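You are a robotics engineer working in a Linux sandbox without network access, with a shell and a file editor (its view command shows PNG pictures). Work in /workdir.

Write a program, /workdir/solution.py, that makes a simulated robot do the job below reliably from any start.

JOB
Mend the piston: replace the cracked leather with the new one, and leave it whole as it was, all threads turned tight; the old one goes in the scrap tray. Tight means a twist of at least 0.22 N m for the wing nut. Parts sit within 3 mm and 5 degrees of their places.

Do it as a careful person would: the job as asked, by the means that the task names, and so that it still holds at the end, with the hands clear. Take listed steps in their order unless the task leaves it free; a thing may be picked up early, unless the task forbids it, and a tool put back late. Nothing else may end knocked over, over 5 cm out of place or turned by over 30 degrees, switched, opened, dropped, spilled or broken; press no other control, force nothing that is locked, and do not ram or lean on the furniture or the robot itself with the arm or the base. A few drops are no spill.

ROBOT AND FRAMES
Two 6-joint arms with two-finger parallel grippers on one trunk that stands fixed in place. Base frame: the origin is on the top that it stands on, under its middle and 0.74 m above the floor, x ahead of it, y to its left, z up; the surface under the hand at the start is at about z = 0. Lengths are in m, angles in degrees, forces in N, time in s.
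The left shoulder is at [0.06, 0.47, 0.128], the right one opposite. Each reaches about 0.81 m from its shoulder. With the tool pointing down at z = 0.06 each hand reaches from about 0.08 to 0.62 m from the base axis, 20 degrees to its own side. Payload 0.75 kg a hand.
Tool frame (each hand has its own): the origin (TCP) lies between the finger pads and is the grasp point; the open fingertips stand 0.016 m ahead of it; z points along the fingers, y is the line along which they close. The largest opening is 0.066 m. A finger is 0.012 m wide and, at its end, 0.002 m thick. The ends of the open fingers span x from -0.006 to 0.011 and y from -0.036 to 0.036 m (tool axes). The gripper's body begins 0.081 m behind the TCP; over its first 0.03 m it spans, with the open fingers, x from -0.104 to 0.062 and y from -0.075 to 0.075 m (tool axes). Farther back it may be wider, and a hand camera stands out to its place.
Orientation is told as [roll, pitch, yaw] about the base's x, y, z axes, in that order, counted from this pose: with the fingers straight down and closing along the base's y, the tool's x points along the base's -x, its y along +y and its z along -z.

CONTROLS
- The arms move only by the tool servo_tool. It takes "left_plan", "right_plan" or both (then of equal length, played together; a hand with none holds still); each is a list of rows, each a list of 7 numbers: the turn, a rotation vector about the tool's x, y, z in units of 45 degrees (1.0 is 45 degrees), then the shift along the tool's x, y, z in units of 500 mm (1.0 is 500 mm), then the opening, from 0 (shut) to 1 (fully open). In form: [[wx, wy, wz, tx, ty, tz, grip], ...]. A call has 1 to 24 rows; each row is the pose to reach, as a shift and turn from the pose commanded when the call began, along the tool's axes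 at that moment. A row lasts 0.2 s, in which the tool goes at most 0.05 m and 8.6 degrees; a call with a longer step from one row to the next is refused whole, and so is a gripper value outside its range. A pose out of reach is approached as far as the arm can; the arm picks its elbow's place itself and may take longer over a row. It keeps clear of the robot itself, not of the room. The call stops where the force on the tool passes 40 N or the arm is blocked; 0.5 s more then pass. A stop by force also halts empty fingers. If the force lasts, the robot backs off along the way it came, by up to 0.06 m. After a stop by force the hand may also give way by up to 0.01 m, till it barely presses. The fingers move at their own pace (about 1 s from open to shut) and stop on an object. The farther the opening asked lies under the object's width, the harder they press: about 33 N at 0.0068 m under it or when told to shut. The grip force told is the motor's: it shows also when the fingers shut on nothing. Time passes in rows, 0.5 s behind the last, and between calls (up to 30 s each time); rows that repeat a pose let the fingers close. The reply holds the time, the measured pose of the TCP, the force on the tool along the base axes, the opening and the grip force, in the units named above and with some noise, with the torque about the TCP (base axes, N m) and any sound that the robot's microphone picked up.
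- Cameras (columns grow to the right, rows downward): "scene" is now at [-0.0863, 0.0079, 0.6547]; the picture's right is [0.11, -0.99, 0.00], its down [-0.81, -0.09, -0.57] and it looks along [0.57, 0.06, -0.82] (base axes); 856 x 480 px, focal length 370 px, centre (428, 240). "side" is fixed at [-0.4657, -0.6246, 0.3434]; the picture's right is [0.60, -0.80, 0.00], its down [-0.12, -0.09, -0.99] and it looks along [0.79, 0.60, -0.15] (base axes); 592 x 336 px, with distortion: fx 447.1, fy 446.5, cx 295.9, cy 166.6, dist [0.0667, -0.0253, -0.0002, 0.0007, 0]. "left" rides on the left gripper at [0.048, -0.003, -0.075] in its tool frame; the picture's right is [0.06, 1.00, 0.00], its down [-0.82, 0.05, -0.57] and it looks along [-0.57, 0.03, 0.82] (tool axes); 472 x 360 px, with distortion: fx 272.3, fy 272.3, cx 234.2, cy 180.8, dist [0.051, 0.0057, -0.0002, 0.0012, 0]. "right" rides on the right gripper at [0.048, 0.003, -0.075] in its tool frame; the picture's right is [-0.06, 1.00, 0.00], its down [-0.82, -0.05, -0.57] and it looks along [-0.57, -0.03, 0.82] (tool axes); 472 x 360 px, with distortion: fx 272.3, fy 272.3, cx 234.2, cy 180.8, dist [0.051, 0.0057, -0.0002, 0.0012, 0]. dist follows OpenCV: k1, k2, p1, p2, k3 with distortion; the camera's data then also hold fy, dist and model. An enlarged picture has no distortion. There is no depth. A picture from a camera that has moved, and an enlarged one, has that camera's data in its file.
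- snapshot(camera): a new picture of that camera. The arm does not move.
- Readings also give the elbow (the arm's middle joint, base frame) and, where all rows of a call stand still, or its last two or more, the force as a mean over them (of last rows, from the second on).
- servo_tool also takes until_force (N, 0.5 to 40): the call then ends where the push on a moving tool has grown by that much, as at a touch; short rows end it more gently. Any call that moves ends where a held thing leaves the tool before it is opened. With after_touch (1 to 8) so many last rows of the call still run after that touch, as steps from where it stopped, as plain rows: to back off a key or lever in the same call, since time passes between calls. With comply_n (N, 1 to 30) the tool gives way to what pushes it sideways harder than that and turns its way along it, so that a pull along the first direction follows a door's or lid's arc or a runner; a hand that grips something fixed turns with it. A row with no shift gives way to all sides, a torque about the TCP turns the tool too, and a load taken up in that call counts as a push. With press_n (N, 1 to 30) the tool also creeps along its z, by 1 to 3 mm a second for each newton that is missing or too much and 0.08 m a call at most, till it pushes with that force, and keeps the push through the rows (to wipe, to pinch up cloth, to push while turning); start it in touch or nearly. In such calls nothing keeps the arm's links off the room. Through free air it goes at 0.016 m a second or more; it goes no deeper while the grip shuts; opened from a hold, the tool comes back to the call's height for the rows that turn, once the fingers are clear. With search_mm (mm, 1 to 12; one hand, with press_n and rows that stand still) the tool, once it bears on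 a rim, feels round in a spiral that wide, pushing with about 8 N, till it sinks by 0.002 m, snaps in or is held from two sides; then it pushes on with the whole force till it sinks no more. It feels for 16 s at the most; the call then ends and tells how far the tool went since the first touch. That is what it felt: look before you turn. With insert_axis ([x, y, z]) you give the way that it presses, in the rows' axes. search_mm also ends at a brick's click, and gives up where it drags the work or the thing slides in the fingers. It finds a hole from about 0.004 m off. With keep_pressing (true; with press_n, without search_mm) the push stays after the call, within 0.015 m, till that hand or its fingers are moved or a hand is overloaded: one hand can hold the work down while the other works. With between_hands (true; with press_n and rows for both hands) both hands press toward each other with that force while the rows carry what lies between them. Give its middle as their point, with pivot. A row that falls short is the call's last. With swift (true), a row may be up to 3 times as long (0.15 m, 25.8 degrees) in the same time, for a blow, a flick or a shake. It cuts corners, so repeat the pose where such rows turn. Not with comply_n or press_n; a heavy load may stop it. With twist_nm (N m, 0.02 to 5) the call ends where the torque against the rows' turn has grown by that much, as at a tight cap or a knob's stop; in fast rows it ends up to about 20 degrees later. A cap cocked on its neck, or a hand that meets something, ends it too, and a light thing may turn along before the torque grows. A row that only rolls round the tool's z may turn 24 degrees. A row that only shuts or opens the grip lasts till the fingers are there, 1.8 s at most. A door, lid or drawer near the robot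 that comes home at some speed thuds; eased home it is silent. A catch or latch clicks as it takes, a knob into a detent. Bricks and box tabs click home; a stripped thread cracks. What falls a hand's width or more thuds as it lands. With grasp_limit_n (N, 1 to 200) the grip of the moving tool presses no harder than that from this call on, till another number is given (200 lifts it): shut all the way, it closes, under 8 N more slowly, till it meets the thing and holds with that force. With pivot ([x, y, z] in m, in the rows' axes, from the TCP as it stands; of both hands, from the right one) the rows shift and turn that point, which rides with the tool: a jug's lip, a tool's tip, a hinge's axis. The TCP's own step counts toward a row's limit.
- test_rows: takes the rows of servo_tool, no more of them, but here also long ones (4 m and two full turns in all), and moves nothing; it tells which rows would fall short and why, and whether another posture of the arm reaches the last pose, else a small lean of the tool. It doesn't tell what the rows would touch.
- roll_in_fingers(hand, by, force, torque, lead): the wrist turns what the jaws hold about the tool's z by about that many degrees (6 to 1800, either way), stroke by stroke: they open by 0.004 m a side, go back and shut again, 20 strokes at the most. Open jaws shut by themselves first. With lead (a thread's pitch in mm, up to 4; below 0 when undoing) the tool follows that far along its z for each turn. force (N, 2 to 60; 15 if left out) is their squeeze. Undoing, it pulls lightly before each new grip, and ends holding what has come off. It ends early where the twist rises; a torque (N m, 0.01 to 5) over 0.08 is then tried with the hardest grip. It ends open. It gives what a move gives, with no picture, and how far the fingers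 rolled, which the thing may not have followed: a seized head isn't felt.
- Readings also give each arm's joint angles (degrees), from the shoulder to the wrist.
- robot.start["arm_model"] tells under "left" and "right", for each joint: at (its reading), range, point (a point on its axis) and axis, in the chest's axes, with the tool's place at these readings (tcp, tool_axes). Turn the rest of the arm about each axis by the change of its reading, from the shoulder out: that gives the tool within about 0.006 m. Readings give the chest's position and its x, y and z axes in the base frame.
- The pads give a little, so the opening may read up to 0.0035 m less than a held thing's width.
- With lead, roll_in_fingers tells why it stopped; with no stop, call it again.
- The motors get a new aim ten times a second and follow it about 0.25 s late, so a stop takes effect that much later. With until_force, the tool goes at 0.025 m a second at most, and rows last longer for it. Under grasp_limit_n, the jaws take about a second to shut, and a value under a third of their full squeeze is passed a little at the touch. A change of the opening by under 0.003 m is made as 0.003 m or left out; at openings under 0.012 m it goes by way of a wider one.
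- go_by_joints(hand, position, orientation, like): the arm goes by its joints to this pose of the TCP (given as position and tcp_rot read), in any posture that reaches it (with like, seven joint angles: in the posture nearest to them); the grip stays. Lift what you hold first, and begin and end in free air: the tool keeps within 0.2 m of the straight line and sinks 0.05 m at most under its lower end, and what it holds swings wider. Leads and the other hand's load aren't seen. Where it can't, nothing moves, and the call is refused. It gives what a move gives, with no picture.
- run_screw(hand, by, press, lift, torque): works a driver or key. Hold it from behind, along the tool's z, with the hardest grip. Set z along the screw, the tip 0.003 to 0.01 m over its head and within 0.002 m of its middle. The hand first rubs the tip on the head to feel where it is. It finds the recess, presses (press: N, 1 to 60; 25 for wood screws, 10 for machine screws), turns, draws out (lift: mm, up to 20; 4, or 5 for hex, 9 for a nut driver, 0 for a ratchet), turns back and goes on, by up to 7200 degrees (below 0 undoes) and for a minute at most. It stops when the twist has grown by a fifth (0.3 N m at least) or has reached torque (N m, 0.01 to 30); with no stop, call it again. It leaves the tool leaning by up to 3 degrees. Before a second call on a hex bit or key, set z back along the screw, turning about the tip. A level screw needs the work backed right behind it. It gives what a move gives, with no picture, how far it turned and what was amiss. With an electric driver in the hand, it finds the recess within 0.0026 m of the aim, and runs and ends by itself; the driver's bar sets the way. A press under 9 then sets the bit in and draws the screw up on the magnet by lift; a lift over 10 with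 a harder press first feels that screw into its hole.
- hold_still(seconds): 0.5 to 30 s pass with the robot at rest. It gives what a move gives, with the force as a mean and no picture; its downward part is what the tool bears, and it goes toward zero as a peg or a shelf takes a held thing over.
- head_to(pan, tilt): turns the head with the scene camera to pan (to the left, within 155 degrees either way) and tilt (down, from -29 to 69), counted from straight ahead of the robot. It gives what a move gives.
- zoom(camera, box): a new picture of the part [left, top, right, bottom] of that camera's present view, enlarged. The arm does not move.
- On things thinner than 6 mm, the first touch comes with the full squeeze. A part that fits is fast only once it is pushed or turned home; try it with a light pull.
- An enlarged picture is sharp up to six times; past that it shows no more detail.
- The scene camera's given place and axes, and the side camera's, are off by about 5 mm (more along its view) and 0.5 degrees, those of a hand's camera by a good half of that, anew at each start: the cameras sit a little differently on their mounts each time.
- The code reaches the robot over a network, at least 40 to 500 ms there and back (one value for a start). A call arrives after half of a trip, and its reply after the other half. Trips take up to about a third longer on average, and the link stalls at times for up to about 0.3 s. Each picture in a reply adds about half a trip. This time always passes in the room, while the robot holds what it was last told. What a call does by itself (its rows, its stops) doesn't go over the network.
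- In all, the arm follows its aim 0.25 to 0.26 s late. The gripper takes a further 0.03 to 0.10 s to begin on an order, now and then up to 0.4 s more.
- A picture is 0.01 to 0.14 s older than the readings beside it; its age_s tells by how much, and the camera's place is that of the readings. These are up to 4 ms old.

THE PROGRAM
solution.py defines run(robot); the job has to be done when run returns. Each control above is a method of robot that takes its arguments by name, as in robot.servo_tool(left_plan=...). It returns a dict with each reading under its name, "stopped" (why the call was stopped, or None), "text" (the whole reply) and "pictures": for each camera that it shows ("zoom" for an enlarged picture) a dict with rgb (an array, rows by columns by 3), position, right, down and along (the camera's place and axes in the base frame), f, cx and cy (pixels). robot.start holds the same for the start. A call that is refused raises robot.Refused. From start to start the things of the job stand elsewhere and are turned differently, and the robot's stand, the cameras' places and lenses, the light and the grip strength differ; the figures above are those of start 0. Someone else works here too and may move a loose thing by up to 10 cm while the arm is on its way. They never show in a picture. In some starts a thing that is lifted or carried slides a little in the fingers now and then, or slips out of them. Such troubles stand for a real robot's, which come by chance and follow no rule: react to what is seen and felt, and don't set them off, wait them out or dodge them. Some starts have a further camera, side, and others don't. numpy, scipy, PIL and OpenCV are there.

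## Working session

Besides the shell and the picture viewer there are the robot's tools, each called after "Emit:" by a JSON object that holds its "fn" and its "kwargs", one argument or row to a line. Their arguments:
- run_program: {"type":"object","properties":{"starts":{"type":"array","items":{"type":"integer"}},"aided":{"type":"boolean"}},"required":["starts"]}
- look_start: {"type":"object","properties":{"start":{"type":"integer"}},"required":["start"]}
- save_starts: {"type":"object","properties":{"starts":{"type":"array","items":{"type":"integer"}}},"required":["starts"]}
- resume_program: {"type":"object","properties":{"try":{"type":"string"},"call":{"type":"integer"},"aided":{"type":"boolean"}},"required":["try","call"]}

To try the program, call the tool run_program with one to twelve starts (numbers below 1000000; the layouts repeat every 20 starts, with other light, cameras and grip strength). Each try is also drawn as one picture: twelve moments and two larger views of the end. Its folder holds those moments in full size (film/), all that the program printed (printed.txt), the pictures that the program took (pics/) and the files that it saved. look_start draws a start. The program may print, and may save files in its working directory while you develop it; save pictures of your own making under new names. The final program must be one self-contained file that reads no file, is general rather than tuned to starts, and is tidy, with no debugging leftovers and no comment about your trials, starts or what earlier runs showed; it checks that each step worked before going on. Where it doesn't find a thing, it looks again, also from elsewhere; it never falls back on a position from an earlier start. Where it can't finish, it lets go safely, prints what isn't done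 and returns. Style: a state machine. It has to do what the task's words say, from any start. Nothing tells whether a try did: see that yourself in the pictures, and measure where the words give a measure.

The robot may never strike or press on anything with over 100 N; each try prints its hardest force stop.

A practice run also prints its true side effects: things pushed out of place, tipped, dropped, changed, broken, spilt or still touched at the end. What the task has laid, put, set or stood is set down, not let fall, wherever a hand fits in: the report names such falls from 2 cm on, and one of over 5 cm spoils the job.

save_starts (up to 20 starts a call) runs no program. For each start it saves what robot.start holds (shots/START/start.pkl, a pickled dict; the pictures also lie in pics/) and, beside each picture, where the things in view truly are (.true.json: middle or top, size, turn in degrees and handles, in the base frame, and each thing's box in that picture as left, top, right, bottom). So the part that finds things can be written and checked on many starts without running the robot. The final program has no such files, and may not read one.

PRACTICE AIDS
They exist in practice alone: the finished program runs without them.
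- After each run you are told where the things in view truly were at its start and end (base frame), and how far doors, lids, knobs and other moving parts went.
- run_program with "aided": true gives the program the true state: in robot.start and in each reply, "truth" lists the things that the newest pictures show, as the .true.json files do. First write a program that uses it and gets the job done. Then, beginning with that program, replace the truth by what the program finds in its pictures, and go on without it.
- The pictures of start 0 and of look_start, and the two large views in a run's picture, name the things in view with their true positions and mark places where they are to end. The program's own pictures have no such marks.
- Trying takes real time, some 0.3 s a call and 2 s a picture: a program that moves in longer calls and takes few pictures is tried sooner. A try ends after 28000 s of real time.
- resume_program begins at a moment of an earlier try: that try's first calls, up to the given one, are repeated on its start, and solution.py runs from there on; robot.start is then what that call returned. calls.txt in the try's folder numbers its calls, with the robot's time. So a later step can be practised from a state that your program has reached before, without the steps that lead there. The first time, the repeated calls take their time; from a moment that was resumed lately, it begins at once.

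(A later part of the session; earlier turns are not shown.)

```bash
cd /workdir/dev; sed -n 20,230p p6_job.py
```

```text
    def view_of(self, picture):
        view = View(picture, self.fix * camera_pose(picture))
        view.screens = piston_members(self.bench.piston, self.bench.stacked()) if self.bench.piston else []
        return view

    def close_up(self, centre, radius):
        return self.view_of(zoom(self.robot, "scene", self.whole.pose.into(centre), radius))

    def survey(self, carried):
        """Looks for everything that is not in a hand, from other sides too if something is missing.

        Gives the parts that are not found standing, and those that may have tumbled.
        """
        bench = self.bench
        wanted = None
        for pan, tilt in ((0, 55), (32, 50), (-32, 50), (0, 67)):
            self.face(pan, tilt)
            if wanted is None and (bench.piston or self.find_piston()):
                self.first = self.first or self.whole
                self.read_stack(carried)
                loose = [part for part in bench.parts if part not in bench.stack + carried]
                fallen = [part for part in loose if (part.pose.tumbled if part.pose else part.last is not None)]
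                wanted = [part for part in loose if part not in fallen]
                bench.tray = bench.leaflet = None
            if wanted is not None:
                bench.tray = bench.tray or self.find_tray()
                bench.leaflet = bench.leaflet or self.find_leaflet()
                wanted = self.find_parts(wanted)
                if bench.tray and not wanted:
                    break
        if wanted is None or not bench.tray:
            raise Trouble(f"the {'piston' if wanted is None else 'scrap tray'} is not found")
        return fallen + wanted

    def find_piston(self):
        bench, wide = self.bench, self.close_up([0.27, 0, 0.03], 0.26)
        round_parts = Shape([Raised(solid, at.p[2] / MM) for shape, at in [(ROD, Pose())] + bench.stacked() for solid in shape.solids])
        for _, guess in matches(wide, round_parts, table_grid(0.06, near=0.1, far=0.5, side=0.36), 0.04, [], 1.5)[:4]:
            view = self.close_up(guess.p + 0.05 * UP, 0.085)
            for _, block in matches(view, BLOCK, turned(guess.moved(rotation=-90 * DEG * UP), 3), 0.012, [(round_parts, guess)])[:1]:
                seen, borne = fit_piston(view, block, bench.stacked(), WIDE)
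                if borne.mean() > 0.5:
                    bench.piston = upright([*seen.p[:2], 0], seen.yaw)
                    self.fix = Pose(bench.piston.p - seen.p) * self.fix
                    self.face(*self.aim)
                    return True
        return False

    def read_stack(self, carried):
        """Settles whether a part that went missing is on the rod."""
        bench = self.bench
        lost = [part for part in bench.parts if part not in carried and not part.pose and part.last is not None
                and all(part.seat > under.seat for under in bench.stack)]
        if lost:
            view = self.close_up(bench.on_rod(0.08).p, 0.07)
            view.screens = []
            options = [(bench.stack + extra, height) for extra in [[]] + [[part] for part in lost]
                       for height in (NUT_HEIGHTS if bench.nut in bench.stack + extra else [bench.nut_height])]
            bench.stack, bench.nut_height = max(options, key=lambda option: support(fit_piston(view, bench.piston, bench.stacked(*option))[1]))
            self.face(*self.aim)

    def find_tray(self):
        for guess in red_patches(self.whole):
            view = self.close_up(guess.p, 0.11)
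            for _, pose in matches(view, TRAY, turned(guess, 3), 0.03, view.screens)[:1]:
                pose, borne = refine(view, TRAY, pose, spread_of(10, 1, 0.3, 5), view.screens)
                if borne > 0.35:
                    return upright([*pose.p[:2], 0], pose.yaw)
        return None

    def find_leaflet(self):
        guesses = [pose.moved(rotation=yaw * DEG * UP) for pose in table_grid(0.1, near=0.25, far=0.7) for yaw in range(-45, 46, 3)]
        for _, rough in matches(self.whole, LEAFLET, guesses, 0.07, [], 3.0)[:1]:
            guesses = [rough.moved(rotation=yaw * DEG * UP) for yaw in range(-7, 8)]
            for score, pose in matches(self.whole, LEAFLET, guesses, 0.03, [], 3.0)[:1]:
                if score > 0.3:
                    return refine(self.whole, LEAFLET, pose, spread_of(20, 1, 0.2, 3), [])[0]
        return None

    def find_parts(self, wanted):
        """Finds these parts, first where they last stood. Gives those that are still missing."""
        missing = [part for part in wanted if not (part.pose and self.confirm(part, part.pose))]
        for part in missing:
            part.pose = None
        wide = self.close_up([0.25, 0.25 * np.tan(self.aim[0] * DEG), 0], 0.26) if missing else None
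        for part in missing:
            found = matches(wide, HUB if part.shape is NUT else part.shape, table_grid(0.06), 0.04, wide.screens, 1.2)
            tried = [other.pose for other in self.bench.parts if other.pose]
            for _, guess in found:
                if len(tried) < 8 and all(norm((guess.p - pose.p)[:2]) > 0.025 for pose in tried):
                    tried.append(guess)
                    if self.confirm(part, guess):
                        break
        return [part for part in missing if not part.pose]

    def confirm(self, part, guess):
        view = self.close_up(guess.p + 0.01 * UP, 0.05)
        pose, borne = find_standing(view, part.shape, [guess], 0.015, view.screens, spread_of(10, 1.5, 1, 5))
        if borne < 0.5 or not self.could_be(part, view, pose):
            return False
        part.seen_at(upright(pose.p, pose.yaw))
        return True

    def could_be(self, part, view, pose):
        """Whether a match is of the right colour, and not one of the other things."""
        bench, middle = self.bench, pose.out(part.shape.middle)
        others = [bench.on_rod(0.058).p] + [at.out(shape.middle) for shape, at in bench.screens(part)[2:]]
        return (min(norm(middle - other) for other in others) > 0.012
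                and (part not in (bench.old, bench.new) or is_orange(view, pose) == (part is bench.new)))

    def likely_spots(self, part):
        """Spots on the table, on the block and on the stack at which a lost part may lie; the likeliest first."""
        bench = self.bench
        self.face(0, 55)
        view, block = self.whole, Obstacle(bench.piston, 0.1, half=(0.04, 0.06))
        known = piston_members(bench.piston, bench.stacked(bench.mended))[1:] + bench.screens(part)[2:]

        def spots_at(pixels):
            for pixel in pixels:
                low, high = (view.on_level(pixel, level + 0.012) - 0.012 * UP for level in (0.0, 0.03))
                if block.distance(low) > 0 and bench.clearance(low[None] + 0.07 * UP, part) > 0:
                    yield low
                if block.distance(high) < 0.01:
                    yield high
        usual = [point for point in (part.last, bench.on_rod(ROD_TIP).p) if point is not None]
        spots = [*spots_at(newcomers(self.first, view, known))][:5] + [*spots_at(view.pixels(usual))]
        return [spot for i, spot in enumerate(spots) if all(norm(spot - other) > 0.02 for other in spots[:i])] + [bench.on_rod(0.1).p]

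    def search(self, part, spots, look):
        """Tries these spots for a part that may lie in any way; `look` gives a view of one. Tells whether it is found."""
        fits = []
        for spot in spots:
            fits.append(self.look_for(part, spot, look(spot + 0.015 * UP, 0.065)))
            if fits[-1][1] > 0.22:
                break
        pose, evidence = best_fit(fits)
        if evidence > 0.12:
            self.bench.enter(part, pose)
        return evidence > 0.12

    def look_for(self, part, spot, view):
        """The part's likeliest pose about a spot, and by how much of its whole outline the picture speaks for that."""
        shape, things = part.shape, self.bench.screens(part)
        pose, borne = find_lying(view, shape, lying(shape, spot), 0.03, view.screens + things)
        pose = pose and resting(view, shape, pose, things)
        if not (pose and self.could_be(part, view, pose)):
            return None, 0.0
        return pose, (borne - 0.5) * share_apart(view, shape, pose, things)


# ---------------------------------------------------------------- the job

class Job:
    """The state machine. Each state is a method that gives the next state, or None at the end."""

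    MAX_TROUBLES = 20

    def __init__(self, robot):
        self.left, self.right = self.arms = [Arm(robot, side) for side in ("left", "right")]
        self.bench = Bench([arm.shoulder for arm in self.arms])
        self.lookout = Lookout(robot, self.bench)
        self.tight = False
        self.troubles = 0

    def run(self):
        state = self.survey
        while state:
            try:
                state = state()
            except Exception as trouble:
                print("Trouble:", trouble)
                self.troubles += 1
                state = self.recover if self.troubles <= self.MAX_TROUBLES else self.give_up
        print("Not done: " + "; ".join(self.undone()) if self.undone() else "The piston is mended.")

    def undone(self):
        bench = self.bench
        items = [f"the {part.name} is not on the piston" for part in bench.mended if part not in bench.stack]
        items += ["the cracked leather is not in the tray"] * (not (bench.tray and bench.in_tray(bench.old.pose)))
        return items + ["the wing nut is not tight"] * (not self.tight)

    # states

    def survey(self):
        for arm in self.arms:
            self.rest(arm)
        lookout = self.lookout
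        for part in lookout.survey([arm.load for arm in self.arms if arm.load]):
            part.pose, spots = None, lookout.likely_spots(part)
            looks = (self.peer_at, lookout.close_up) if part.searches % 2 else (lookout.close_up, self.peer_at)
            part.searches += 1
            if not any(lookout.search(part, spots, look) for look in looks):
                self.troubles += self.MAX_TROUBLES // 4
                raise Trouble(f"the {part.name} is not found")
        return self.decide

    def decide(self):
        bench = self.bench
        if any(arm.load for arm in self.arms):
            return self.deliver
        if bench.astray():
            return self.fetch
        if bench.stack != bench.mended[:len(bench.stack)]:
            return self.unscrew if bench.stack[-1] is bench.nut else self.take_off
        if bench.stack != bench.mended or not bench.in_tray(bench.old.pose):
            return self.fetch
        return self.inspect if self.tight else self.tighten

    def deliver(self):
        bench, arm = self.bench, self.carrier()
        if arm.load is bench.old:
```

```bash
cd /workdir/dev; sed -n 230,410p p6_job.py
```

```text
        if arm.load is bench.old:
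            return self.scrap if bench.stance_to_put(arm, self.tray_places()) else self.park
        due = bench.stack + [arm.load] == bench.mended[:len(bench.stack) + 1]
        askew = -arm.held.R[2, 2] < np.cos((4 if arm.load is bench.nut else 8) * DEG)
        crosswise = arm.load is bench.nut and abs(arm.held.R[0, 1]) < np.cos(12 * DEG)
        return self.fit if due and arm is self.left and not (askew or crosswise or arm.misfit) else self.park

    def unscrew(self):
        bench, arm = self.bench, self.left
        self.tight = False
        self.grip_nut(-60 * DEG)
        for stroke in range(24):
            stopped = self.turn_nut(90 * DEG, 22 * DEG, 0.3 if bench.nut_height > bench.nut.seat + PITCH else 1.0)
            if bench.nut_height > THREAD_TOP + 0.5 * PITCH and self.nut_lifts():
                self.lift_off(bench.nut)
                return self.deliver
            self.regrip_nut(-np.pi * (arm.q[5] > 20 * DEG), look=stroke == 0 or stopped)
        raise Trouble("the wing nut does not come off")

    def take_off(self):
        bench, arm = self.bench, self.left
        part = bench.stack[-1]
        grasp = part.grasp(bench.on_rod(part.seat), self.yaw_at_piston())
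        self.over_piston(grasp.yaw)
        arm.jaws(part.opening)
        self.reach(arm, grasp.at_height(ROD_TIP + TIP + 0.004), along=3 * MM)
        self.reach(arm, grasp)
        self.close_on(arm, part, part.width)
        self.lift_off(part)
        return self.deliver

    def park(self):
        bench, arm = self.bench, self.carrier()
        part = arm.load
        self.look_in_hand(arm)
        taker = self.left if part is not bench.old else self.right if arm is self.left else self.left
        self.set_down(arm, bench.free_spot(arm, taker))
        return self.decide if part.pose else self.survey

    def scrap(self):
        bench, arm = self.bench, self.carrier()
        self.look_in_hand(arm)
        stance = bench.stance_to_put(arm, self.tray_places())
        if not stance:
            raise Trouble("the tray is out of reach")
        place, yaw = bench.tray.inverse() * stance.hand, stance.hand.yaw
        bench.travel(arm, arm.within_reach(pointing_down(upright(bench.tray.p, yaw).out([-0.035, 0, 0.12]), yaw)))
        view = hand_view(arm, bench.tray.p, 0.12)
        guesses = [bench.tray.moved(z * MM * UP, yaw * DEG * UP) for z in (-6, 0, 6) for yaw in (-4, -2, 0, 2, 4)]
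        fits = [refine(view, TRAY, pose, spread_of(10, 5, 1, 3), view.screens) for _, pose in matches(view, TRAY, guesses, 0.025, view.screens)[:3]]
        tray, borne = best_fit(fits)
        if borne < 0.35:
            raise Trouble("the tray is not where it was")
        bench.tray = upright(tray.p, tray.yaw)
        self.set_down(arm, bench.tray * place)
        return self.survey

    def fetch(self):
        bench = self.bench
        part = bench.astray() or (bench.mended[len(bench.stack)] if bench.in_tray(bench.old.pose) else bench.old)
        arms = self.arms[::-1] if part is bench.old and bench.tray.p[1] < 0.05 else self.arms
        arm = next((arm for arm in arms if bench.stance_to_take(arm, part, part.pose)), None)
        if not arm:
            self.troubles += self.MAX_TROUBLES // 4
            raise Trouble(f"no hand can get at the {part.name}")
        self.make_ready(arm)
        stance = self.home_in(arm, part)
        self.reach(arm, stance.hand, across=1.5 * MM)
        at, part.pose = part.pose, None
        self.close_on(arm, part, stance.span)
        self.take(arm, part, at)
        arm.move(arm.within_reach(arm.pose.moved(HOVER * UP)))
        self.look_in_hand(arm)
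        return self.deliver

    def fit(self):
        bench, arm = self.bench, self.left
        part = arm.load
        seat = THREAD_TOP if part is bench.nut else part.seat
        at, arm.misfit = self.lined_up(part), True
        for nudge in ((0, 0), (0, 0), (2, 0), (-2, 0), (0, 2), (0, -2)):
            self.aim_at_rod(at)
            hand = at.moved([*np.array(nudge) * MM, 0]) * arm.held.inverse()
            self.reach(arm, hand.moved((ROD_TIP + 0.006) * UP), across=0.5 * MM, along=2 * MM)
            arm.press(hand.moved(max(ROD_TIP - 0.011, seat - 0.002) * UP), step=0.003)
            if (arm.pose * arm.held).p[2] < ROD_TIP - (1.7 if part is bench.nut else 5) * MM:
                break
            arm.move(arm.pose.moved(0.014 * UP), step=0.01)
        else:
            raise Trouble(f"the {part.name} does not go on the rod")
        if part is bench.nut:
            arm.load, bench.nut_height = None, THREAD_TOP
            bench.stack.append(part)
            return self.screw_down
        for _ in range(3):
            if arm.press(hand.moved((seat - 0.004) * UP), step=0.007) < 0.009:
                break
        else:
            raise Trouble(f"the {part.name} sticks on the rod")
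        arm.release(part.opening)
        bench.stack.append(part)
        arm.move(arm.pose.at_height(ROD_TIP + TIP + 0.012), step=0.015)
        self.over_piston(arm.pose.yaw)
        return self.decide

    def tighten(self):
        self.grip_nut(60 * DEG)
        return self.screw_down

    def screw_down(self):
        bench, arm = self.bench, self.left
        for stroke in range(26):
            near = bench.nut_height < bench.nut.seat + PITCH
            if self.turn_nut(-90 * DEG, (11 if near else 22) * DEG, 0.2) or arm.torque[2] > 0.25:
                return self.pull_tight
            self.regrip_nut(np.pi, look=stroke in (1, 13, 19))
        raise Trouble("the wing nut does not seat")

    def pull_tight(self):
        arm, readings = self.left, [0.0]
        while arm.q[5] > -165 * DEG and min(readings[-2:]) < TIGHT:
            arm.roll(0.0 if readings[-1] >= TIGHT else -2.5 * DEG, rest=2)
            readings.append(arm.torque[2])
        self.tight = min(readings[-2:]) >= TIGHT
        arm.slacken()
        arm.release()
        arm.move(arm.within_reach(arm.pose.at_height(OVER_ROD)), step=0.015)
        if not self.tight:
            raise Trouble("the wing nut is not tight yet")
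        return self.decide

    def inspect(self):
        bench = self.bench
        self.over_piston(self.yaw_at_piston())
        if self.see_nut().p[2] > bench.nut.seat + 2 * MM:
            print("The wing nut is tight before it is down.")
            self.troubles += 1
            return self.unscrew if self.troubles <= self.MAX_TROUBLES else self.give_up
        self.survey()
        return self.decide if self.undone() else None

    def recover(self):
        """Gets both hands free and clear of things; a part that is still held stays in the hand."""
        bench = self.bench
        if bench.piston and bench.stack and not self.carrier().load and norm((self.left.pose.p - bench.piston.p)[:2]) < 0.03:
            bench.stack.pop().last = bench.piston.p       # the survey will tell whether it is still there
        bench.mishaps.append(bench.last_goal)
        for arm in self.arms:
            if arm.grip == 0:
                arm.jaws(0)
                if not (arm.load and arm.grips()):
                    arm.release(min(OPEN, arm.gap + 0.012) if arm.gap > 0.01 else 0.03)
            self.withdraw(arm)
        return self.survey

    def give_up(self):
        """Sets down what is held and takes the hands away. Each step is tried even if the one before failed."""
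        for arm in self.arms:
            for step in (self.withdraw, self.put_aside, self.lower, Arm.release, self.rest):
                try:
                    step(arm)
                except Exception as trouble:
                    print("Trouble:", trouble)

    # getting about

    def carrier(self):
        return self.left if self.left.load else self.right

    def rest(self, arm):
        home = pointing_down([arm.shoulder[0] + 0.24, arm.shoulder[1], 0.22])
        if norm(arm.pose.p - home.p) > 0.02:
            self.withdraw(arm)
            if not self.bench.piston and arm.pose.p[0] > home.p[0]:
                home = home.at_height(arm.pose.p[2])
            self.bench.travel(arm, home.at_height(max(home.p[2], 0.3 * (not self.bench.piston))))

    def withdraw(self, arm):
        """Rises straight up, off the rod or from among the things on the table."""
        pose, piston = arm.pose, self.bench.piston
        on_rod = piston and norm((pose.p - piston.p)[:2]) < 0.03
```

```bash
cd /workdir/runs/033_start46; ls; sed -n 326,340p calls.txt | cut -c1-400; cat printed.txt | tail
```

```text
calls.pkl
calls.txt
film
film.png
log.txt
pics
printed.txt
rec.pkl
solution.py
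326 659.5 s zoom
327 661.2 s zoom
328 664.0 s servo_tool
329 666.1 s servo_tool
330 667.7 s servo_tool
331 669.5 s servo_tool
332 670.7 s servo_tool
333 673.4 s servo_tool
334 675.2 s servo_tool
335 677.9 s servo_tool
336 679.6 s servo_tool
337 681.4 s servo_tool
338 684.1 s servo_tool
339 685.9 s servo_tool
340 688.6 s servo_tool
The piston is mended.
```

```bash
cd /workdir/dev; python3 build.py; cp ../solution.py sol_033_clean.py; wc ../solution.py; cat build.py; cat tail.py | head -150
```

```text
1876 lines
 1876 11364 93158 ../solution.py
import re,sys,glob
parts=sorted(glob.glob('/workdir/dev/p[1-9]_*.py'))
head=open('/workdir/dev/head.txt').read()
s=head+'\n\n'.join(re.sub(r'^from p\d_\w+ import \*\n+','',open(p).read()).rstrip()+'\n' for p in parts)
if len(sys.argv)>1: s+='\n\n'+open('/workdir/dev/tail.py').read()
if len(sys.argv)>2: s=s.replace('REPLAY=None',f'REPLAY=({sys.argv[2]!r},{sys.argv[3]})')
import os
if os.environ.get('DROPS'): s=s.replace('DROPS=None','DROPS='+os.environ['DROPS'])
open('/workdir/solution.py','w').write(s); print(len(s.splitlines()),'lines')
# ---- development tail
import pickle, time, traceback
np.set_printoptions(precision=1, suppress=True, linewidth=220)
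LOG=open('log.txt','w'); REC=[]; CTX={}
def log(*a): print('%.0f'%CTX.get('t',0),*a,file=LOG,flush=True)
NAMES={'spreader':'brass spreader','weight':'iron valve weight'}
def keep(tag,view,**kw):
    v=View.__new__(View); v.__dict__.update(view.__dict__); v.tensors={}; v.fields={}; v.screens=[]
    ok,buf=cv2.imencode('.png',view.rgb); d=dict(v.__dict__); d['rgb']=buf
    for k in ('pose','hand'): d[k]=d[k] and (d[k].p,d[k].R)
    REC.append(dict(tag=tag,t=CTX.get('t'),view=d,**kw)); return len(REC)-1
def pz(p): return p and (p.p,p.R)
def drawn(view,shape,pose,screens): return view.pixels(placed(shape.outline(pose,view.pose.p,screens),pose)[:,:3]).astype(np.float32) if pose else np.zeros((0,2))
SH={id(CUP):'CUP',id(OVERTURNED_CUP):'OVERTURNED_CUP',id(NUT):'NUT',id(WEIGHT):'WEIGHT',id(SPREADER):'SPREADER',id(TRAY):'TRAY',id(LEAFLET):'LEAFLET'}
def tru(name):
    t=[t for t in CTX.get('truth') or [] if t['name']==NAMES.get(name,name) and 'centre' in t]
    return t and (np.array(t[0]['centre'])*1e3,t[0]['yaw'],t[0]['tilt'])
def hook():
    g=globals()
    fp,fs,fh,ff,rf=fit_piston,find_standing,find_held,fit_fingertips,refine
    def fit_piston_(view,piston,stack,spread=NEAR):
        wide=spread is WIDE; seen,b=fp(view,piston,stack,spread); e=piston.error_to(seen)
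        i=keep('piston',view,px=view.pixels(seen.out(np.vstack(piston_edges(view,seen,stack))[:,:3])).astype(np.float32),pose=pz(piston),n=len(stack))
        log('  #%d piston'%i,'wide'*wide,e[:3]*1e3,e[3:]/DEG,len(b),b.mean().round(2) if len(b) else 0); return seen,b
    def find_standing_(view,shape,guesses,reach,screens,spread,*a):
        if a: return fs(view,shape,guesses,reach,screens,spread,*a)
        CTX['in']=1; p,b=fs(view,shape,guesses,reach,screens,spread); CTX['in']=0; q=guesses[len(guesses)//2]
        i=keep('stand '+SH[id(shape)],view,px=drawn(view,shape,p,screens),pose=pz(q))
        log('  #%d stand'%i,SH[id(shape)],'hand' if view.hand else 'scene',p and (p.p*1e3),p and (p.p-q.p)*1e3,p and round(p.yaw/DEG),round(b,2)); return p,b
    def find_held_(view,shape,held):
        CTX['in']=1; h,b=fh(view,shape,held); CTX['in']=0; e=held.error_to(h)
        i=keep('held '+SH[id(shape)],view,px=drawn(view,shape,view.hand*h,view.screens[:1]),pose=pz(held),gap=CTX['gap'])
        log('  #%d held'%i,SH[id(shape)],h.p*1e3,'d',e[:3]*1e3,e[3:]/DEG,round(b,2)); return h,b
    def fit_fingertips_(view,gap):
        x,b=ff(view,gap); log('  #%d tips'%keep('tips',view),x*1e3,round(b,2)); return x,b
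    def refine_(view,shape,pose,spread,screens):
        p,b=rf(view,shape,pose,spread,screens)
        if not CTX.get('in'):
            i=keep('refine '+SH[id(shape)],view,px=drawn(view,shape,p,screens),pose=pz(pose)) if not REC or REC[-1]['t']!=CTX['t'] else len(REC)-1
            log('  #%d refine'%i,SH[id(shape)],p.p*1e3,round(p.yaw/DEG,1),round(b,2))
        return p,b
    fl=find_lying
    def find_lying_(view,shape,guesses,reach,screens,*a):
        CTX['in']=1; t0=time.process_time(); p,b=fl(view,shape,guesses,reach,screens,*a); CTX['in']=0
        i=keep('lying '+SH[id(shape)],view,px=drawn(view,shape,p,screens),pose=pz(guesses[0]))
        log('  #%d lying'%i,SH[id(shape)],'hand' if view.hand else 'scene',guesses[0].p*1e3,p and p.out(shape.middle)*1e3,p and 'tilt %.0f yaw %.0f'%(np.arccos(p.R[2,2].clip(-1,1))/DEG,np.arctan2(p.R[1,2],p.R[0,2])/DEG),round(b,2),'%.0fs'%(time.process_time()-t0)); return p,b
    g['find_lying']=find_lying_
    mt=matches
    def matches_(view,shape,*a,**k):
        r=mt(view,shape,*a,**k)
        if shape is ROD_END: log('  #%d rodend'%keep('rodend',view,px=drawn(view,shape,r[0][1],view.screens) if r else []),r and (r[0][1].p-a[0][0].p)*1e3,round(r[0][0],2) if r else 0)
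        return r
    g['matches']=matches_
    g.update(fit_piston=fit_piston_,find_standing=find_standing_,find_held=find_held_,fit_fingertips=fit_fingertips_,refine=refine_)
    rd=Arm.read
    def read(self,reply):
        rd(self,reply); CTX['t']=reply['time_s']; CTX['gap']=self.gap; CTX['n']=CTX.get('n',0)
        extra=[l for l in reply['text'].split('\n') if not l.startswith(('left','right','chest','head','time','stops so far'))]
        if extra and reply is not self.robot.start: log('  !!',self.side,'call',CTX['n'],extra,'gap',self.gap)
        if reply is not self.robot.start and np.abs(self.force).max()>22: log('  !F',self.side,self.force,self.pose.p*1e3)
    Arm.read=read
    def wrapm(cls,name,after):
        f=getattr(cls,name)
        def w(self,*a,**k):
            r=f(self,*a,**k); after(self,a,r); return r
        w.__name__=name; setattr(cls,name,w)
    wrapm(Arm,'press',lambda A,a,r: log('  press',A.side,(A.pose*A.held if A.load else A.pose).p*1e3,'left %.1f'%(r*1e3),'F',A.force))
    wrapm(Arm,'jaws',lambda A,a,r: A.grip==0 and log('  shut',A.side,A.pose.p*1e3,'yaw %.0f lean %.1f q6 %.0f'%(A.pose.yaw/DEG,A.pose.lean/DEG,A.q[5]/DEG),A.gap))
    wrapm(Arm,'roll',lambda A,a,r: A.grip==0 and log('  roll %.0f'%(a[0]/DEG),A.pose.p*1e3,'q6 %.1f Tz %.2f'%(A.q[5]/DEG,A.torque[2]),A.gap))
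    wrapm(Arm,'settle',lambda A,a,r: r or log('  unsettled',A.side,A.pose.error_to(a[0])[:3]*1e3,A.bias[1:3]/DEG,A.drag[1:3]))
    wrapm(Bench,'stance_to_right',lambda B,a,r: log('  right',a[0].side,r and 'lean %.0f span %.1f open %.0f pinch %.0f left %.0f merit %.0f'%(np.arctan2(-r.hand.R[2,0],-r.hand.R[2,2])/DEG,r.span*1e3,r.opening*1e3,a[2].into(r.hand.out([.0025,0,.01]))[2]*1e3,norm(tilt_left(r.hand.inverse()*a[2]))/DEG,r.merit*1e3)))
    for n in 'survey unscrew take_off park scrap fetch fit tighten screw_down pull_tight inspect recover give_up'.split():
        def mk(n,f):
            def w(self):
                b=self.bench; log(n.upper(),'call',CTX['n'],[a.load and a.load.name for a in self.arms],len(b.stack),'cpu %.0f'%time.process_time())
                try: return f(self)
                except Exception as e:
                    log('TROUBLE',repr(e),'call',CTX['n'],[f'{x.name}:{x.lineno}' for x in traceback.extract_tb(e.__traceback__)][1:]); raise
            return w
        setattr(Job,n,mk(n,getattr(Job,n)))
CALLS=[]; REPLAY=None
def pack(r): return {**r,'pictures':{k:{**p,'rgb':cv2.imencode('.png',np.ascontiguousarray(p['rgb']))[1]} for k,p in (r.get('pictures') or {}).items()}}
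def unpack(r): return {**r,'pictures':{k:{**p,'rgb':cv2.imdecode(p['rgb'],1)} for k,p in r['pictures'].items()}}
class Proxy:
    def __init__(s,r):
        s._r=r; s.Refused=r.Refused; s.old=pickle.load(open(f'/workdir/runs/{REPLAY[0]}/calls.pkl','rb'))[:REPLAY[1]+1] if REPLAY else []
        s.start=unpack(s.old[0][2]) if s.old else r.start; CALLS.append(('start',{},pack(s.start)))
    def __getattr__(s,n):
        def w(**k):
            i=CTX.get('n',0)+1
            if i<len(s.old):
                assert s.old[i][0]==n,(i,n,s.old[i][0]); r=unpack(s.old[i][2]); CALLS.append(s.old[i])
            else:
                r=getattr(s._r,n)(**k); CALLS.append((n,k,pack(r if n!='servo_tool' else {**r,'pictures':{}})))
            CTX['n']=i
            if n in('zoom','snapshot') and r.get('truth') is not None:
                T={t['name']:(t['centre'],t['yaw'],t['tilt']) for t in r['truth'] if 'centre' in t}; old=CTX.setdefault('T',{})
                for name,t in T.items():
                    if name not in old or np.abs(np.subtract(t[0],old[name][0])).max()>.0015 or abs(t[2]-old[name][2])>2: log('    true',name,np.array(t[0])*1e3,t[1],t[2]); old[name]=t
            return r
        return w
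DROPS=None
def forced(job):
    rng=np.random.default_rng(int(1e4*abs(job.left.q).sum()+1e3*job.left.force.sum())%100000+DROPS.get('seed',0)); left=dict(DROPS); sv=Arm.servo
    def servo(arm,rows,aim,**o):
        part=arm.load
        if part and left.get(part.name,0)>0 and len(rows)>9 and norm(rows[-1][3:5])>.1 and rng.random()<DROPS['p']:
            left[part.name]-=1; k=int(rng.integers(1,len(rows)-6)); rows=rows[:k+2]
            for r in rows[k:]: r[6]=min(1,(arm.span+.008)/OPEN)
            log('DROP',part.name,k,'call',CTX['n']+1); sv(arm,rows,aim,**o); arm.reply['stopped']='forced'; arm.start_afresh(); return 'forced'
        return sv(arm,rows,aim,**o)
    Arm.servo=servo
def run(robot):
    hook()
    job=Job(Proxy(robot))
    if DROPS: forced(job)
    try: job.run()
    finally:
        log('END calls',CTX['n'],'cpu %.0f'%time.process_time()); pickle.dump(REC,open('rec.pkl','wb')); pickle.dump(CALLS,open('calls.pkl','wb'))
```

```bash
cd /workdir/dev; cat p2_shapes.py p3_things.py
```

```text
from p1_arm import *


# ---------------------------------------------------------------- shapes

def circle(centre, radius, count):
    """Points along a level circle, each with the edge's direction."""
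    angle = (np.arange(count) + 0.5) * 2 * np.pi / count
    cos, sin, zero = np.cos(angle), np.sin(angle), np.zeros(count)
    return np.hstack([centre + radius * np.c_[cos, sin, zero], np.c_[-sin, cos, zero]])


def segment(a, b, spacing=1.5):
    """Points along a straight edge, each with the edge's direction."""
    a, b = np.array(a, float), np.array(b, float)
    count = max(1, round(norm(b - a) / spacing))
    return np.hstack([a + (np.arange(count)[:, None] + 0.5) / count * (b - a), np.tile((b - a) / norm(b - a), (count, 1))])


class Lathe:
    """An upright round solid from its profile of (radius, height) in millimetres.

    A corner with a third entry makes no clear edge in a picture.
    """

    def __init__(self, profile, spacing=1.5):
        corners = np.array([corner[:2] for corner in profile], float)
        self.spacing = spacing
        self.circles = [circle([0, 0, corner[1]], corner[0], max(16, round(2 * np.pi * corner[0] / spacing)))
                        for corner in profile if len(corner) == 2 and corner[0] > 0]
        self.walls = [(a[0], a[1], b[1]) for a, b in zip(corners, corners[1:]) if a[0] == b[0] and b[1] > a[1]]
        self.section = np.zeros((1300, 320), np.uint8)
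        cv2.fillPoly(self.section, [np.round(corners * 10 + [0, 10]).astype(np.int32)], 1)
        self.section = cv2.erode(self.section, np.ones((3, 3), np.uint8)).astype(bool)

    def edges(self, eye):
        bearing, lines = np.arctan2(eye[1], eye[0]), []
        for radius, low, high in self.walls:
            half = np.arccos(min(1.0, radius / max(norm(eye[:2]), 1e-6)))
            for angle in (bearing - half, bearing + half):
                foot = radius * np.array([np.cos(angle), np.sin(angle)])
                lines.append(segment([*foot, low], [*foot, high], self.spacing))
        return self.circles + lines

    def holds(self, p):
        rows = np.clip(p[..., 2] * 10 + 10.5, 0, self.section.shape[0] - 1).astype(int)
        columns = np.minimum(np.hypot(p[..., 0], p[..., 1]) * 10 + 0.5, self.section.shape[1] - 1).astype(int)
        return self.section[rows, columns]


class Slab:
    """A convex solid between two matching rings of corners, in millimetres."""

    def __init__(self, face, back, drawn=None, spacing=1.5):
        face, back = np.array(face, float), np.array(back, float)
        count = len(face)
        corners = np.vstack([face, back])
        sides = [(i, (i + 1) % count, count + i) for i in range(count)] + [(0, 1, 2), (count, count + 1, count + 2)]
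        normals = np.array([np.cross(corners[b] - corners[a], corners[c] - corners[a]) for a, b, c in sides])
        anchors = corners[[side[0] for side in sides]]
        normals *= (np.sign(np.sum((anchors - corners.mean(0)) * normals, 1)) / np.linalg.norm(normals, axis=1))[:, None]
        self.normals, self.depths = normals, np.sum(anchors * normals, 1)
        if drawn is None:
            drawn = [(s + i, s + (i + 1) % count) for s in (0, count) for i in range(count)] + [(i, count + i) for i in range(count)]
        self.lines = [segment(corners[a], corners[b], spacing) for a, b in drawn]

    def edges(self, eye):
        return self.lines

    def holds(self, p):
        return np.all(p @ self.normals.T < self.depths - 0.1, axis=-1)


class Raised:
    """A solid, lifted by so many millimetres."""

    def __init__(self, solid, height):
        self.solid, self.lift = solid, height * UP

    def edges(self, eye):
        return [edge + np.r_[self.lift, 0, 0, 0] for edge in self.solid.edges(eye - self.lift)]

    def holds(self, p):
        return self.solid.holds(p - self.lift)


class Shape:
    """A thing made of solids, and of marks drawn on them. Its methods work in metres."""

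    def __init__(self, solids, marks=()):
        self.solids, self.marks = solids, list(marks)

    @cached_property
    def skin(self):
        """Points all over a loose part."""
        grid = np.moveaxis(np.mgrid[-28.8:29:1.2, -28.8:29:1.2, -0.9:30:1.2], 0, -1)
        inside = np.any([solid.holds(grid) for solid in self.solids], axis=0)
        return grid[inside & ~ndimage.binary_erosion(inside)] * MM

    @cached_property
    def middle(self):
        return (self.skin.min(0) + self.skin.max(0)) / 2

    def hides(self, points, eye):
        way = eye - points
        way /= np.linalg.norm(way, axis=1)[:, None]
        along = np.r_[np.arange(0.4, 12, 0.5), np.arange(12, 170, 1.2)]
        probes = points[:, None] / MM + along[:, None] * way[:, None]
        before_eye = along < np.linalg.norm(eye - points, axis=1)[:, None] / MM
        hidden = np.zeros(len(points), bool)
        for solid in self.solids:
            hidden |= (solid.holds(probes) & before_eye).any(1)
        return hidden

    def outline(self, pose, eye, others=()):
        """The edges that show from the eye, in the shape's frame: rows of point and direction."""
        own_eye = pose.into(eye)
        edges = np.vstack([edge for solid in self.solids for edge in solid.edges(own_eye / MM)] + self.marks)
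        edges[:, :3] *= MM
        edges = edges[~self.hides(edges[:, :3], own_eye)]
        for shape, at in others:
            edges = edges[~shape.hides(at.into(pose.out(edges[:, :3])), at.into(eye))]
        return edges


def placed(edges, pose):
    return np.hstack([pose.out(edges[:, :3]), edges[:, 3:] @ pose.R.T])


# ---------------------------------------------------------------- pictures

def evenly(normals):
    """Weights for edges that give each direction its say, so that a few straight lines do not pass for a shape."""
    doubled = (normals @ [1, 1j]) ** 2
    weights = 1.01 - (doubled * doubled.mean().conj()).real
    return weights / weights.sum()


class View:
    """An undistorted picture with its camera's pose, and the matching of edges in it."""

    def __init__(self, picture, pose):
        self.rgb, self.f, self.pose = picture["rgb"], picture["f"], pose
        self.centre = np.array([picture["cx"], picture["cy"]]) - 0.5
        self.size = np.array(self.rgb.shape[1::-1])
        self.tensors, self.fields = {}, {}
        self.hand, self.screens = None, []

    def pixels(self, points):
        local = self.pose.into(points)
        return local[..., :2] / local[..., 2:] * self.f + self.centre

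    def on_level(self, pixels, z):
        pixels = np.asarray(pixels, float)
        rays = np.concatenate([(pixels - self.centre) / self.f, np.ones_like(pixels[..., :1])], -1) @ self.pose.R.T
        return self.pose.p + rays * ((z - self.pose.p[2]) / rays[..., 2:])

    def scale(self, point):
        """Pixels per metre at this point."""
        return self.f / self.pose.into(point)[2]

    def shows(self, pixels, margin=3):
        return np.all((pixels > margin) & (pixels < self.size - 1 - margin), axis=-1)

    def drawn(self, edges):
        """Where edges lie in the picture, and their normals there."""
        pixels = self.pixels(edges[..., :3])
        along = self.pixels(edges[..., :3] + 1e-4 * edges[..., 3:]) - pixels
        along /= np.linalg.norm(along, axis=-1, keepdims=True) + 1e-12
        return pixels, along[..., ::-1] * [-1, 1]

    def tensor(self, blur):
        """Per pixel: the gradient's strength squared, and its direction as a doubled angle."""
        if blur not in self.tensors:
            image = cv2.GaussianBlur(np.log(self.rgb.astype(np.float32) + 20), (0, 0), blur)
            gx, gy = (cv2.Sobel(image, cv2.CV_32F, *order) * (blur / 8) for order in ((1, 0), (0, 1)))
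            self.tensors[blur] = np.dstack([(gx * gx + gy * gy).sum(2), (gx * gx - gy * gy).sum(2), (2 * gx * gy).sum(2)])
        return self.tensors[blur]

    def agreement(self, edges, span, blur=2.0):
        """How well the picture bears out the edges, for each shift of up to `span` pixels."""
        pixels, normals = self.drawn(edges)
        if (blur, span) not in self.fields:
            power, cos, sin = np.moveaxis(self.tensor(blur), -1, 0)
            self.fields = {(blur, span): [np.pad(part / (power + 0.03 ** 2), 2 * span) for part in (cos, sin)]}
        cos, sin = self.fields[blur, span]
        total = np.zeros((2 * span + 1,) * 2, np.float32)
        near = self.shows(pixels, -span + 1)
        doubled = (normals @ [1, 1j]) ** 2 * evenly(normals)
        for (u, v), way in zip(np.round(pixels[near]).astype(int) + span, doubled[near].astype(np.complex64)):
            window = np.s_[v:v + 2 * span + 1, u:u + 2 * span + 1]
            total += cos[window] * way.real + sin[window] * way.imag
        return total

    def best_shift(self, edges, span, blur=2.0):
        total = self.agreement(edges, span, blur)
        v, u = np.unravel_index(total.argmax(), total.shape)
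        return float(total[v, u]), np.array([u, v]) - span

    def best_shear(self, edges, shares, span, lead):
        """The shift, of up to `span` pixels beyond `lead`, that agrees best when each edge takes its share of it."""
        pixels, normals = self.drawn(edges)
        shifts = np.mgrid[-span:span + 1, -span:span + 1].reshape(2, -1).T
        probes = (pixels + lead + shifts[:, None] * shares).astype(np.float32)
        power, cos, sin = np.moveaxis(cv2.remap(self.tensor(1.5), probes[..., 0], probes[..., 1], cv2.INTER_LINEAR), -1, 0)
        a, b = normals.T
        return shifts[np.argmax(np.sum((cos * (a * a - b * b) + sin * 2 * a * b) / (power + 0.03 ** 2), 1))]

    def nearest_edges(self, pixels, normals, span):
        """For each pixel, the distance along its normal to the likeliest edge, and whether there is one."""
        steps = np.arange(-span - 0.5, span + 0.51, 0.5)
        probes = (pixels[:, None] + steps[:, None] * normals[:, None]).astype(np.float32)
        power, cos, sin = np.moveaxis(cv2.remap(self.tensor(1.0), probes[..., 0], probes[..., 1], cv2.INTER_LINEAR), -1, 0)
        a, b = normals[:, :1], normals[:, 1:]
        across = 0.5 * (power + cos * (a * a - b * b) + sin * 2 * a * b)
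        height = np.sqrt(np.maximum(across, 0))
        left, middle, right = height[:, :-2], height[:, 1:-1], height[:, 2:]
        peak = (middle >= left) & (middle > right) & (middle > 0.018) & (across > 0.85 * power)[:, 1:-1]
        merit = peak * np.minimum(middle, 0.12) ** 0.5 * np.exp(-(steps[1:-1] / span) ** 2)
        rows, best = np.arange(len(pixels)), merit.argmax(1)
        bend = np.minimum(left - 2 * middle + right, -1e-9)[rows, best]
        distance = steps[best + 1] + 0.25 * np.clip((left - right)[rows, best] / bend, -1, 1)
        return distance, (merit.max(1) > 0) & self.shows(pixels)

    def fit(self, edges_at, start, spread, spans=(6, 4, 3, 2, 2), lead=0.0):
        """Fits the parameters of `edges_at` to the picture; they are expected within `spread` of zero.

        `lead` shifts the first search in the picture. Gives the parameters and, for each
        edge point in view, whether the picture bears it out.
        """
        x, spread = np.array(start, float), np.array(spread, float)
        for span in spans:
            pixels, normals = self.drawn(edges_at(x))
            distance, found = self.nearest_edges(pixels + lead, normals, span)
            target = pixels + lead + distance[:, None] * normals
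            lead = 0.0
            for _ in range(4):
                pixels = self.pixels(edges_at(x)[:, :3])
                miss = np.sum((target - pixels) * normals, 1)
                slopes = np.transpose([np.sum((self.pixels(edges_at(x + 0.01 * d)[:, :3]) - pixels) * normals, 1) / 0.01
                                       for d in np.diag(spread)])
                scale = max(span / 4, 1.5 * np.median(np.abs(miss[found])) if found.any() else 0)
                weighted = slopes.T * (found / (1 + (miss / scale) ** 2) / 2.0 ** 2)
                x += spread * np.linalg.solve(weighted @ slopes + np.eye(len(x)), weighted @ miss - x / spread)
        pixels, normals = self.drawn(edges_at(x))
        distance, found = self.nearest_edges(pixels, normals, 2)
        return x, (found & (np.abs(distance) < 1.5))[self.shows(pixels)]
from p2_shapes import *


# ---------------------------------------------------------------- the things of the job
# Shapes are in millimetres, upright, with their origin under their middle.

def wing(side):
    corners = [(11, 3), (23.8, 10.4), (26.9, 24.1), (20, 27.8), (10.4, 15.5)]
    return Slab([(-3, side * r, z) for r, z in corners], [(3, side * r, z) for r, z in corners],
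                drawn=[(s + i, s + i + 1) for s in (0, 5) for i in range(4)] + [(1, 6), (2, 7), (3, 8)])


def finger(side, gap):
    def section(back):
        far, near = -2.1 - 0.36 * back, 8.05 + 0.17 * back
        inner, outer = gap / 2 + 0.1 * back, gap / 2 + 1.3 + 0.54 * back
        return [(x, side * y, 16 - back) for x, y in ((far, inner), (near, inner), (near, outer), (far, outer))]
    return section


def fingers(gap):
    return Shape([Slab(finger(side, gap / MM)(0), finger(side, gap / MM)(45), drawn=[]) for side in (-1, 1)])


def pinched(points, margin):
    """From where to where, across the hand, the fingers would meet these points, were they larger by the margin."""
    x, back = points[:, 0] / MM, (TIP - points[:, 2]) / MM
    (far, _, _), (near, _, _) = finger(1, 0)(back)[:2]
    met = np.min([back, x - far, near - x], axis=0) > -margin / MM
    return np.percentile(points[met, 1], [0, 100]) if met.any() else np.zeros(2)


def fingertip_edges(side, gap):
    tip, back = finger(side, gap / MM)(0), finger(side, gap / MM)(14)
    edges = np.vstack([segment(tip[0], tip[1], 0.5), segment(tip[0], back[0], 0.8), segment(tip[2], back[2], 0.8)])
    return edges * [MM, MM, MM, 1, 1, 1]


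def rectangle(x, y, z):
    return [(-x, -y, z), (x, -y, z), (x, y, z), (-x, y, z)]


def rounded(x, y, z, radius):
    arcs = [(corner, (180 + 90 * i + step) * DEG) for i, corner in enumerate(rectangle(x - radius, y - radius, z)) for step in (0, 30, 60, 90)]
    return [np.add(corner, [radius * np.cos(angle), radius * np.sin(angle), 0]) for corner, angle in arcs]


def loop(corners, spacing):
    return [segment(a, b, spacing) for a, b in zip(corners, corners[1:] + corners[:1])]


SOFT = "soft"
SCREWS = [circle([x, y, 31], 4.08, 20) for x, y, _ in rectangle(28, 48, 0)]
BLOCK_TOP = Slab(rectangle(39.3, 59.3, 29.1), rectangle(39.3, 59.3, 0), drawn=[(0, 1), (1, 2), (2, 3), (3, 0)], spacing=6)
BLOCK = Shape([BLOCK_TOP], SCREWS)
ROD = Shape([Lathe([(0, 30), (11, 30, SOFT), (11, 46, SOFT), (20, 54, SOFT), (24, 54), (24, 62), (6, 62, SOFT),
                    (6, 116, SOFT), (3.8, 120), (0, 120)], 2.0)])
ROD_END = Shape([Lathe([(0, 116), (6, 116), (3.8, 120), (0, 120)], 0.5)])
CUP_PROFILE = [(6.7, 0), (24, 0, SOFT), (27.8, 4), (28, 17.4), (27.5, 18, SOFT), (26.3, 18), (24.3, 6), (22.5, 4, SOFT), (6.7, 4)]
CUP = Shape([Lathe(CUP_PROFILE)])
OVERTURNED_CUP = Shape([Lathe([(r, 18 - z, *rest) for r, z, *rest in CUP_PROFILE[::-1]])])
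SPREADER = Shape([Lathe([(6.6, 0), (21.2, 0, SOFT), (22, 0.8), (22, 4.2), (21.2, 5), (13, 5), (13, 25.2), (12.2, 26), (6.6, 26)])])
WEIGHT = Shape([Lathe([(6.6, 0), (19.2, 0, SOFT), (20, 0.8), (20, 13.2), (19.2, 14), (6.6, 14)])])
HUB = Shape([Lathe([(6.25, 0), (11.7, 0, SOFT), (12.5, 0.8), (12.5, 15.2), (11.7, 16), (6.25, 16)], 1.2)])
NUT = Shape(HUB.solids + [wing(-1), wing(1)])
TRAY_RIM, TRAY_FOOT = rounded(69.7, 54.7, 24.6, 9), rounded(69.7, 54.7, 3, 9)
TRAY = Shape([Slab(TRAY_RIM, TRAY_FOOT, drawn=[])], loop(TRAY_RIM, 3) + loop(TRAY_FOOT, 3) + loop(rounded(67.2, 52.2, 24.6, 6.5), 6))
LEAFLET_SLOPE = 60 * DEG
LEAFLET = Shape([], [segment(*ends, 12) for ends in (((0, -210, 0), (0, 210, 0)), ((0, -210, 0), (150, -210, 262)),
                                                     ((0, 210, 0), (150, 210, 262)), ((150, -210, 262), (150, 210, 262)))])

ROD_TIP = 0.120         # the rod's top
THREAD_FOOT = 0.094     # where the thread begins to stand out from the shank
THREAD_TOP = 0.116      # the nut's underside where it leaves the thread
NUT_HEIGHTS = (0.106, 0.1093, 0.1127, 0.116)
PITCH = 1.75 * MM
TIGHT = 0.55            # N m as read at the wrist: the twist asked for, with room for friction and noise
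TRAY_FLOOR = 0.004


class Part:
    """A loose part of the piston. Measures are given in millimetres.

    seat: its underside's height on the rod; bore: its hole's length; width: what the fingers close on;
    grip: the fingertips' height over its underside; opening: the jaws' opening beside the rod;
    overturned: its shape the other way up, if it serves as well like that.
    """

    def __init__(self, name, shape, seat, radius, height, bore, width, grip, opening, overturned=None):
        self.name, self.shape, self.overturned = name, shape, overturned
        self.seat, self.radius, self.height, self.bore, self.width, self.grip, self.opening = (
            np.array([seat, radius, height, bore, width, grip, opening]) * MM)
        self.pose = None        # where it stands, while it is neither on the rod nor in a hand
        self.last = None        # where it was last seen or gripped
        self.searches = 0       # how often it has been searched for since it was held

    @property
    def middle(self):
        return self.pose.out(self.shape.middle)

    @property
    def top(self):
        return self.pose.out(self.shape.skin)[:, 2].max()

    def seen_at(self, pose):
        if self.overturned and pose.R[2, 2] < -0.1:
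            self.shape, self.overturned = self.overturned, self.shape
            pose = pose * Pose(self.height * UP, turn([np.pi, 0, 0]))
        self.pose, self.last = pose if pose.tumbled else upright(pose.p, pose.yaw), pose.p

    def grasp(self, at, yaw, lean=0.0):
        """The hand's pose for taking the part where it stands."""
        pinch = at.p + (self.grip + 6 * MM + 8 * MM * np.sin(abs(lean))) * UP
        return pointing_down(pinch, yaw, lean) * Pose([0, 0, 6 * MM - TIP])
```

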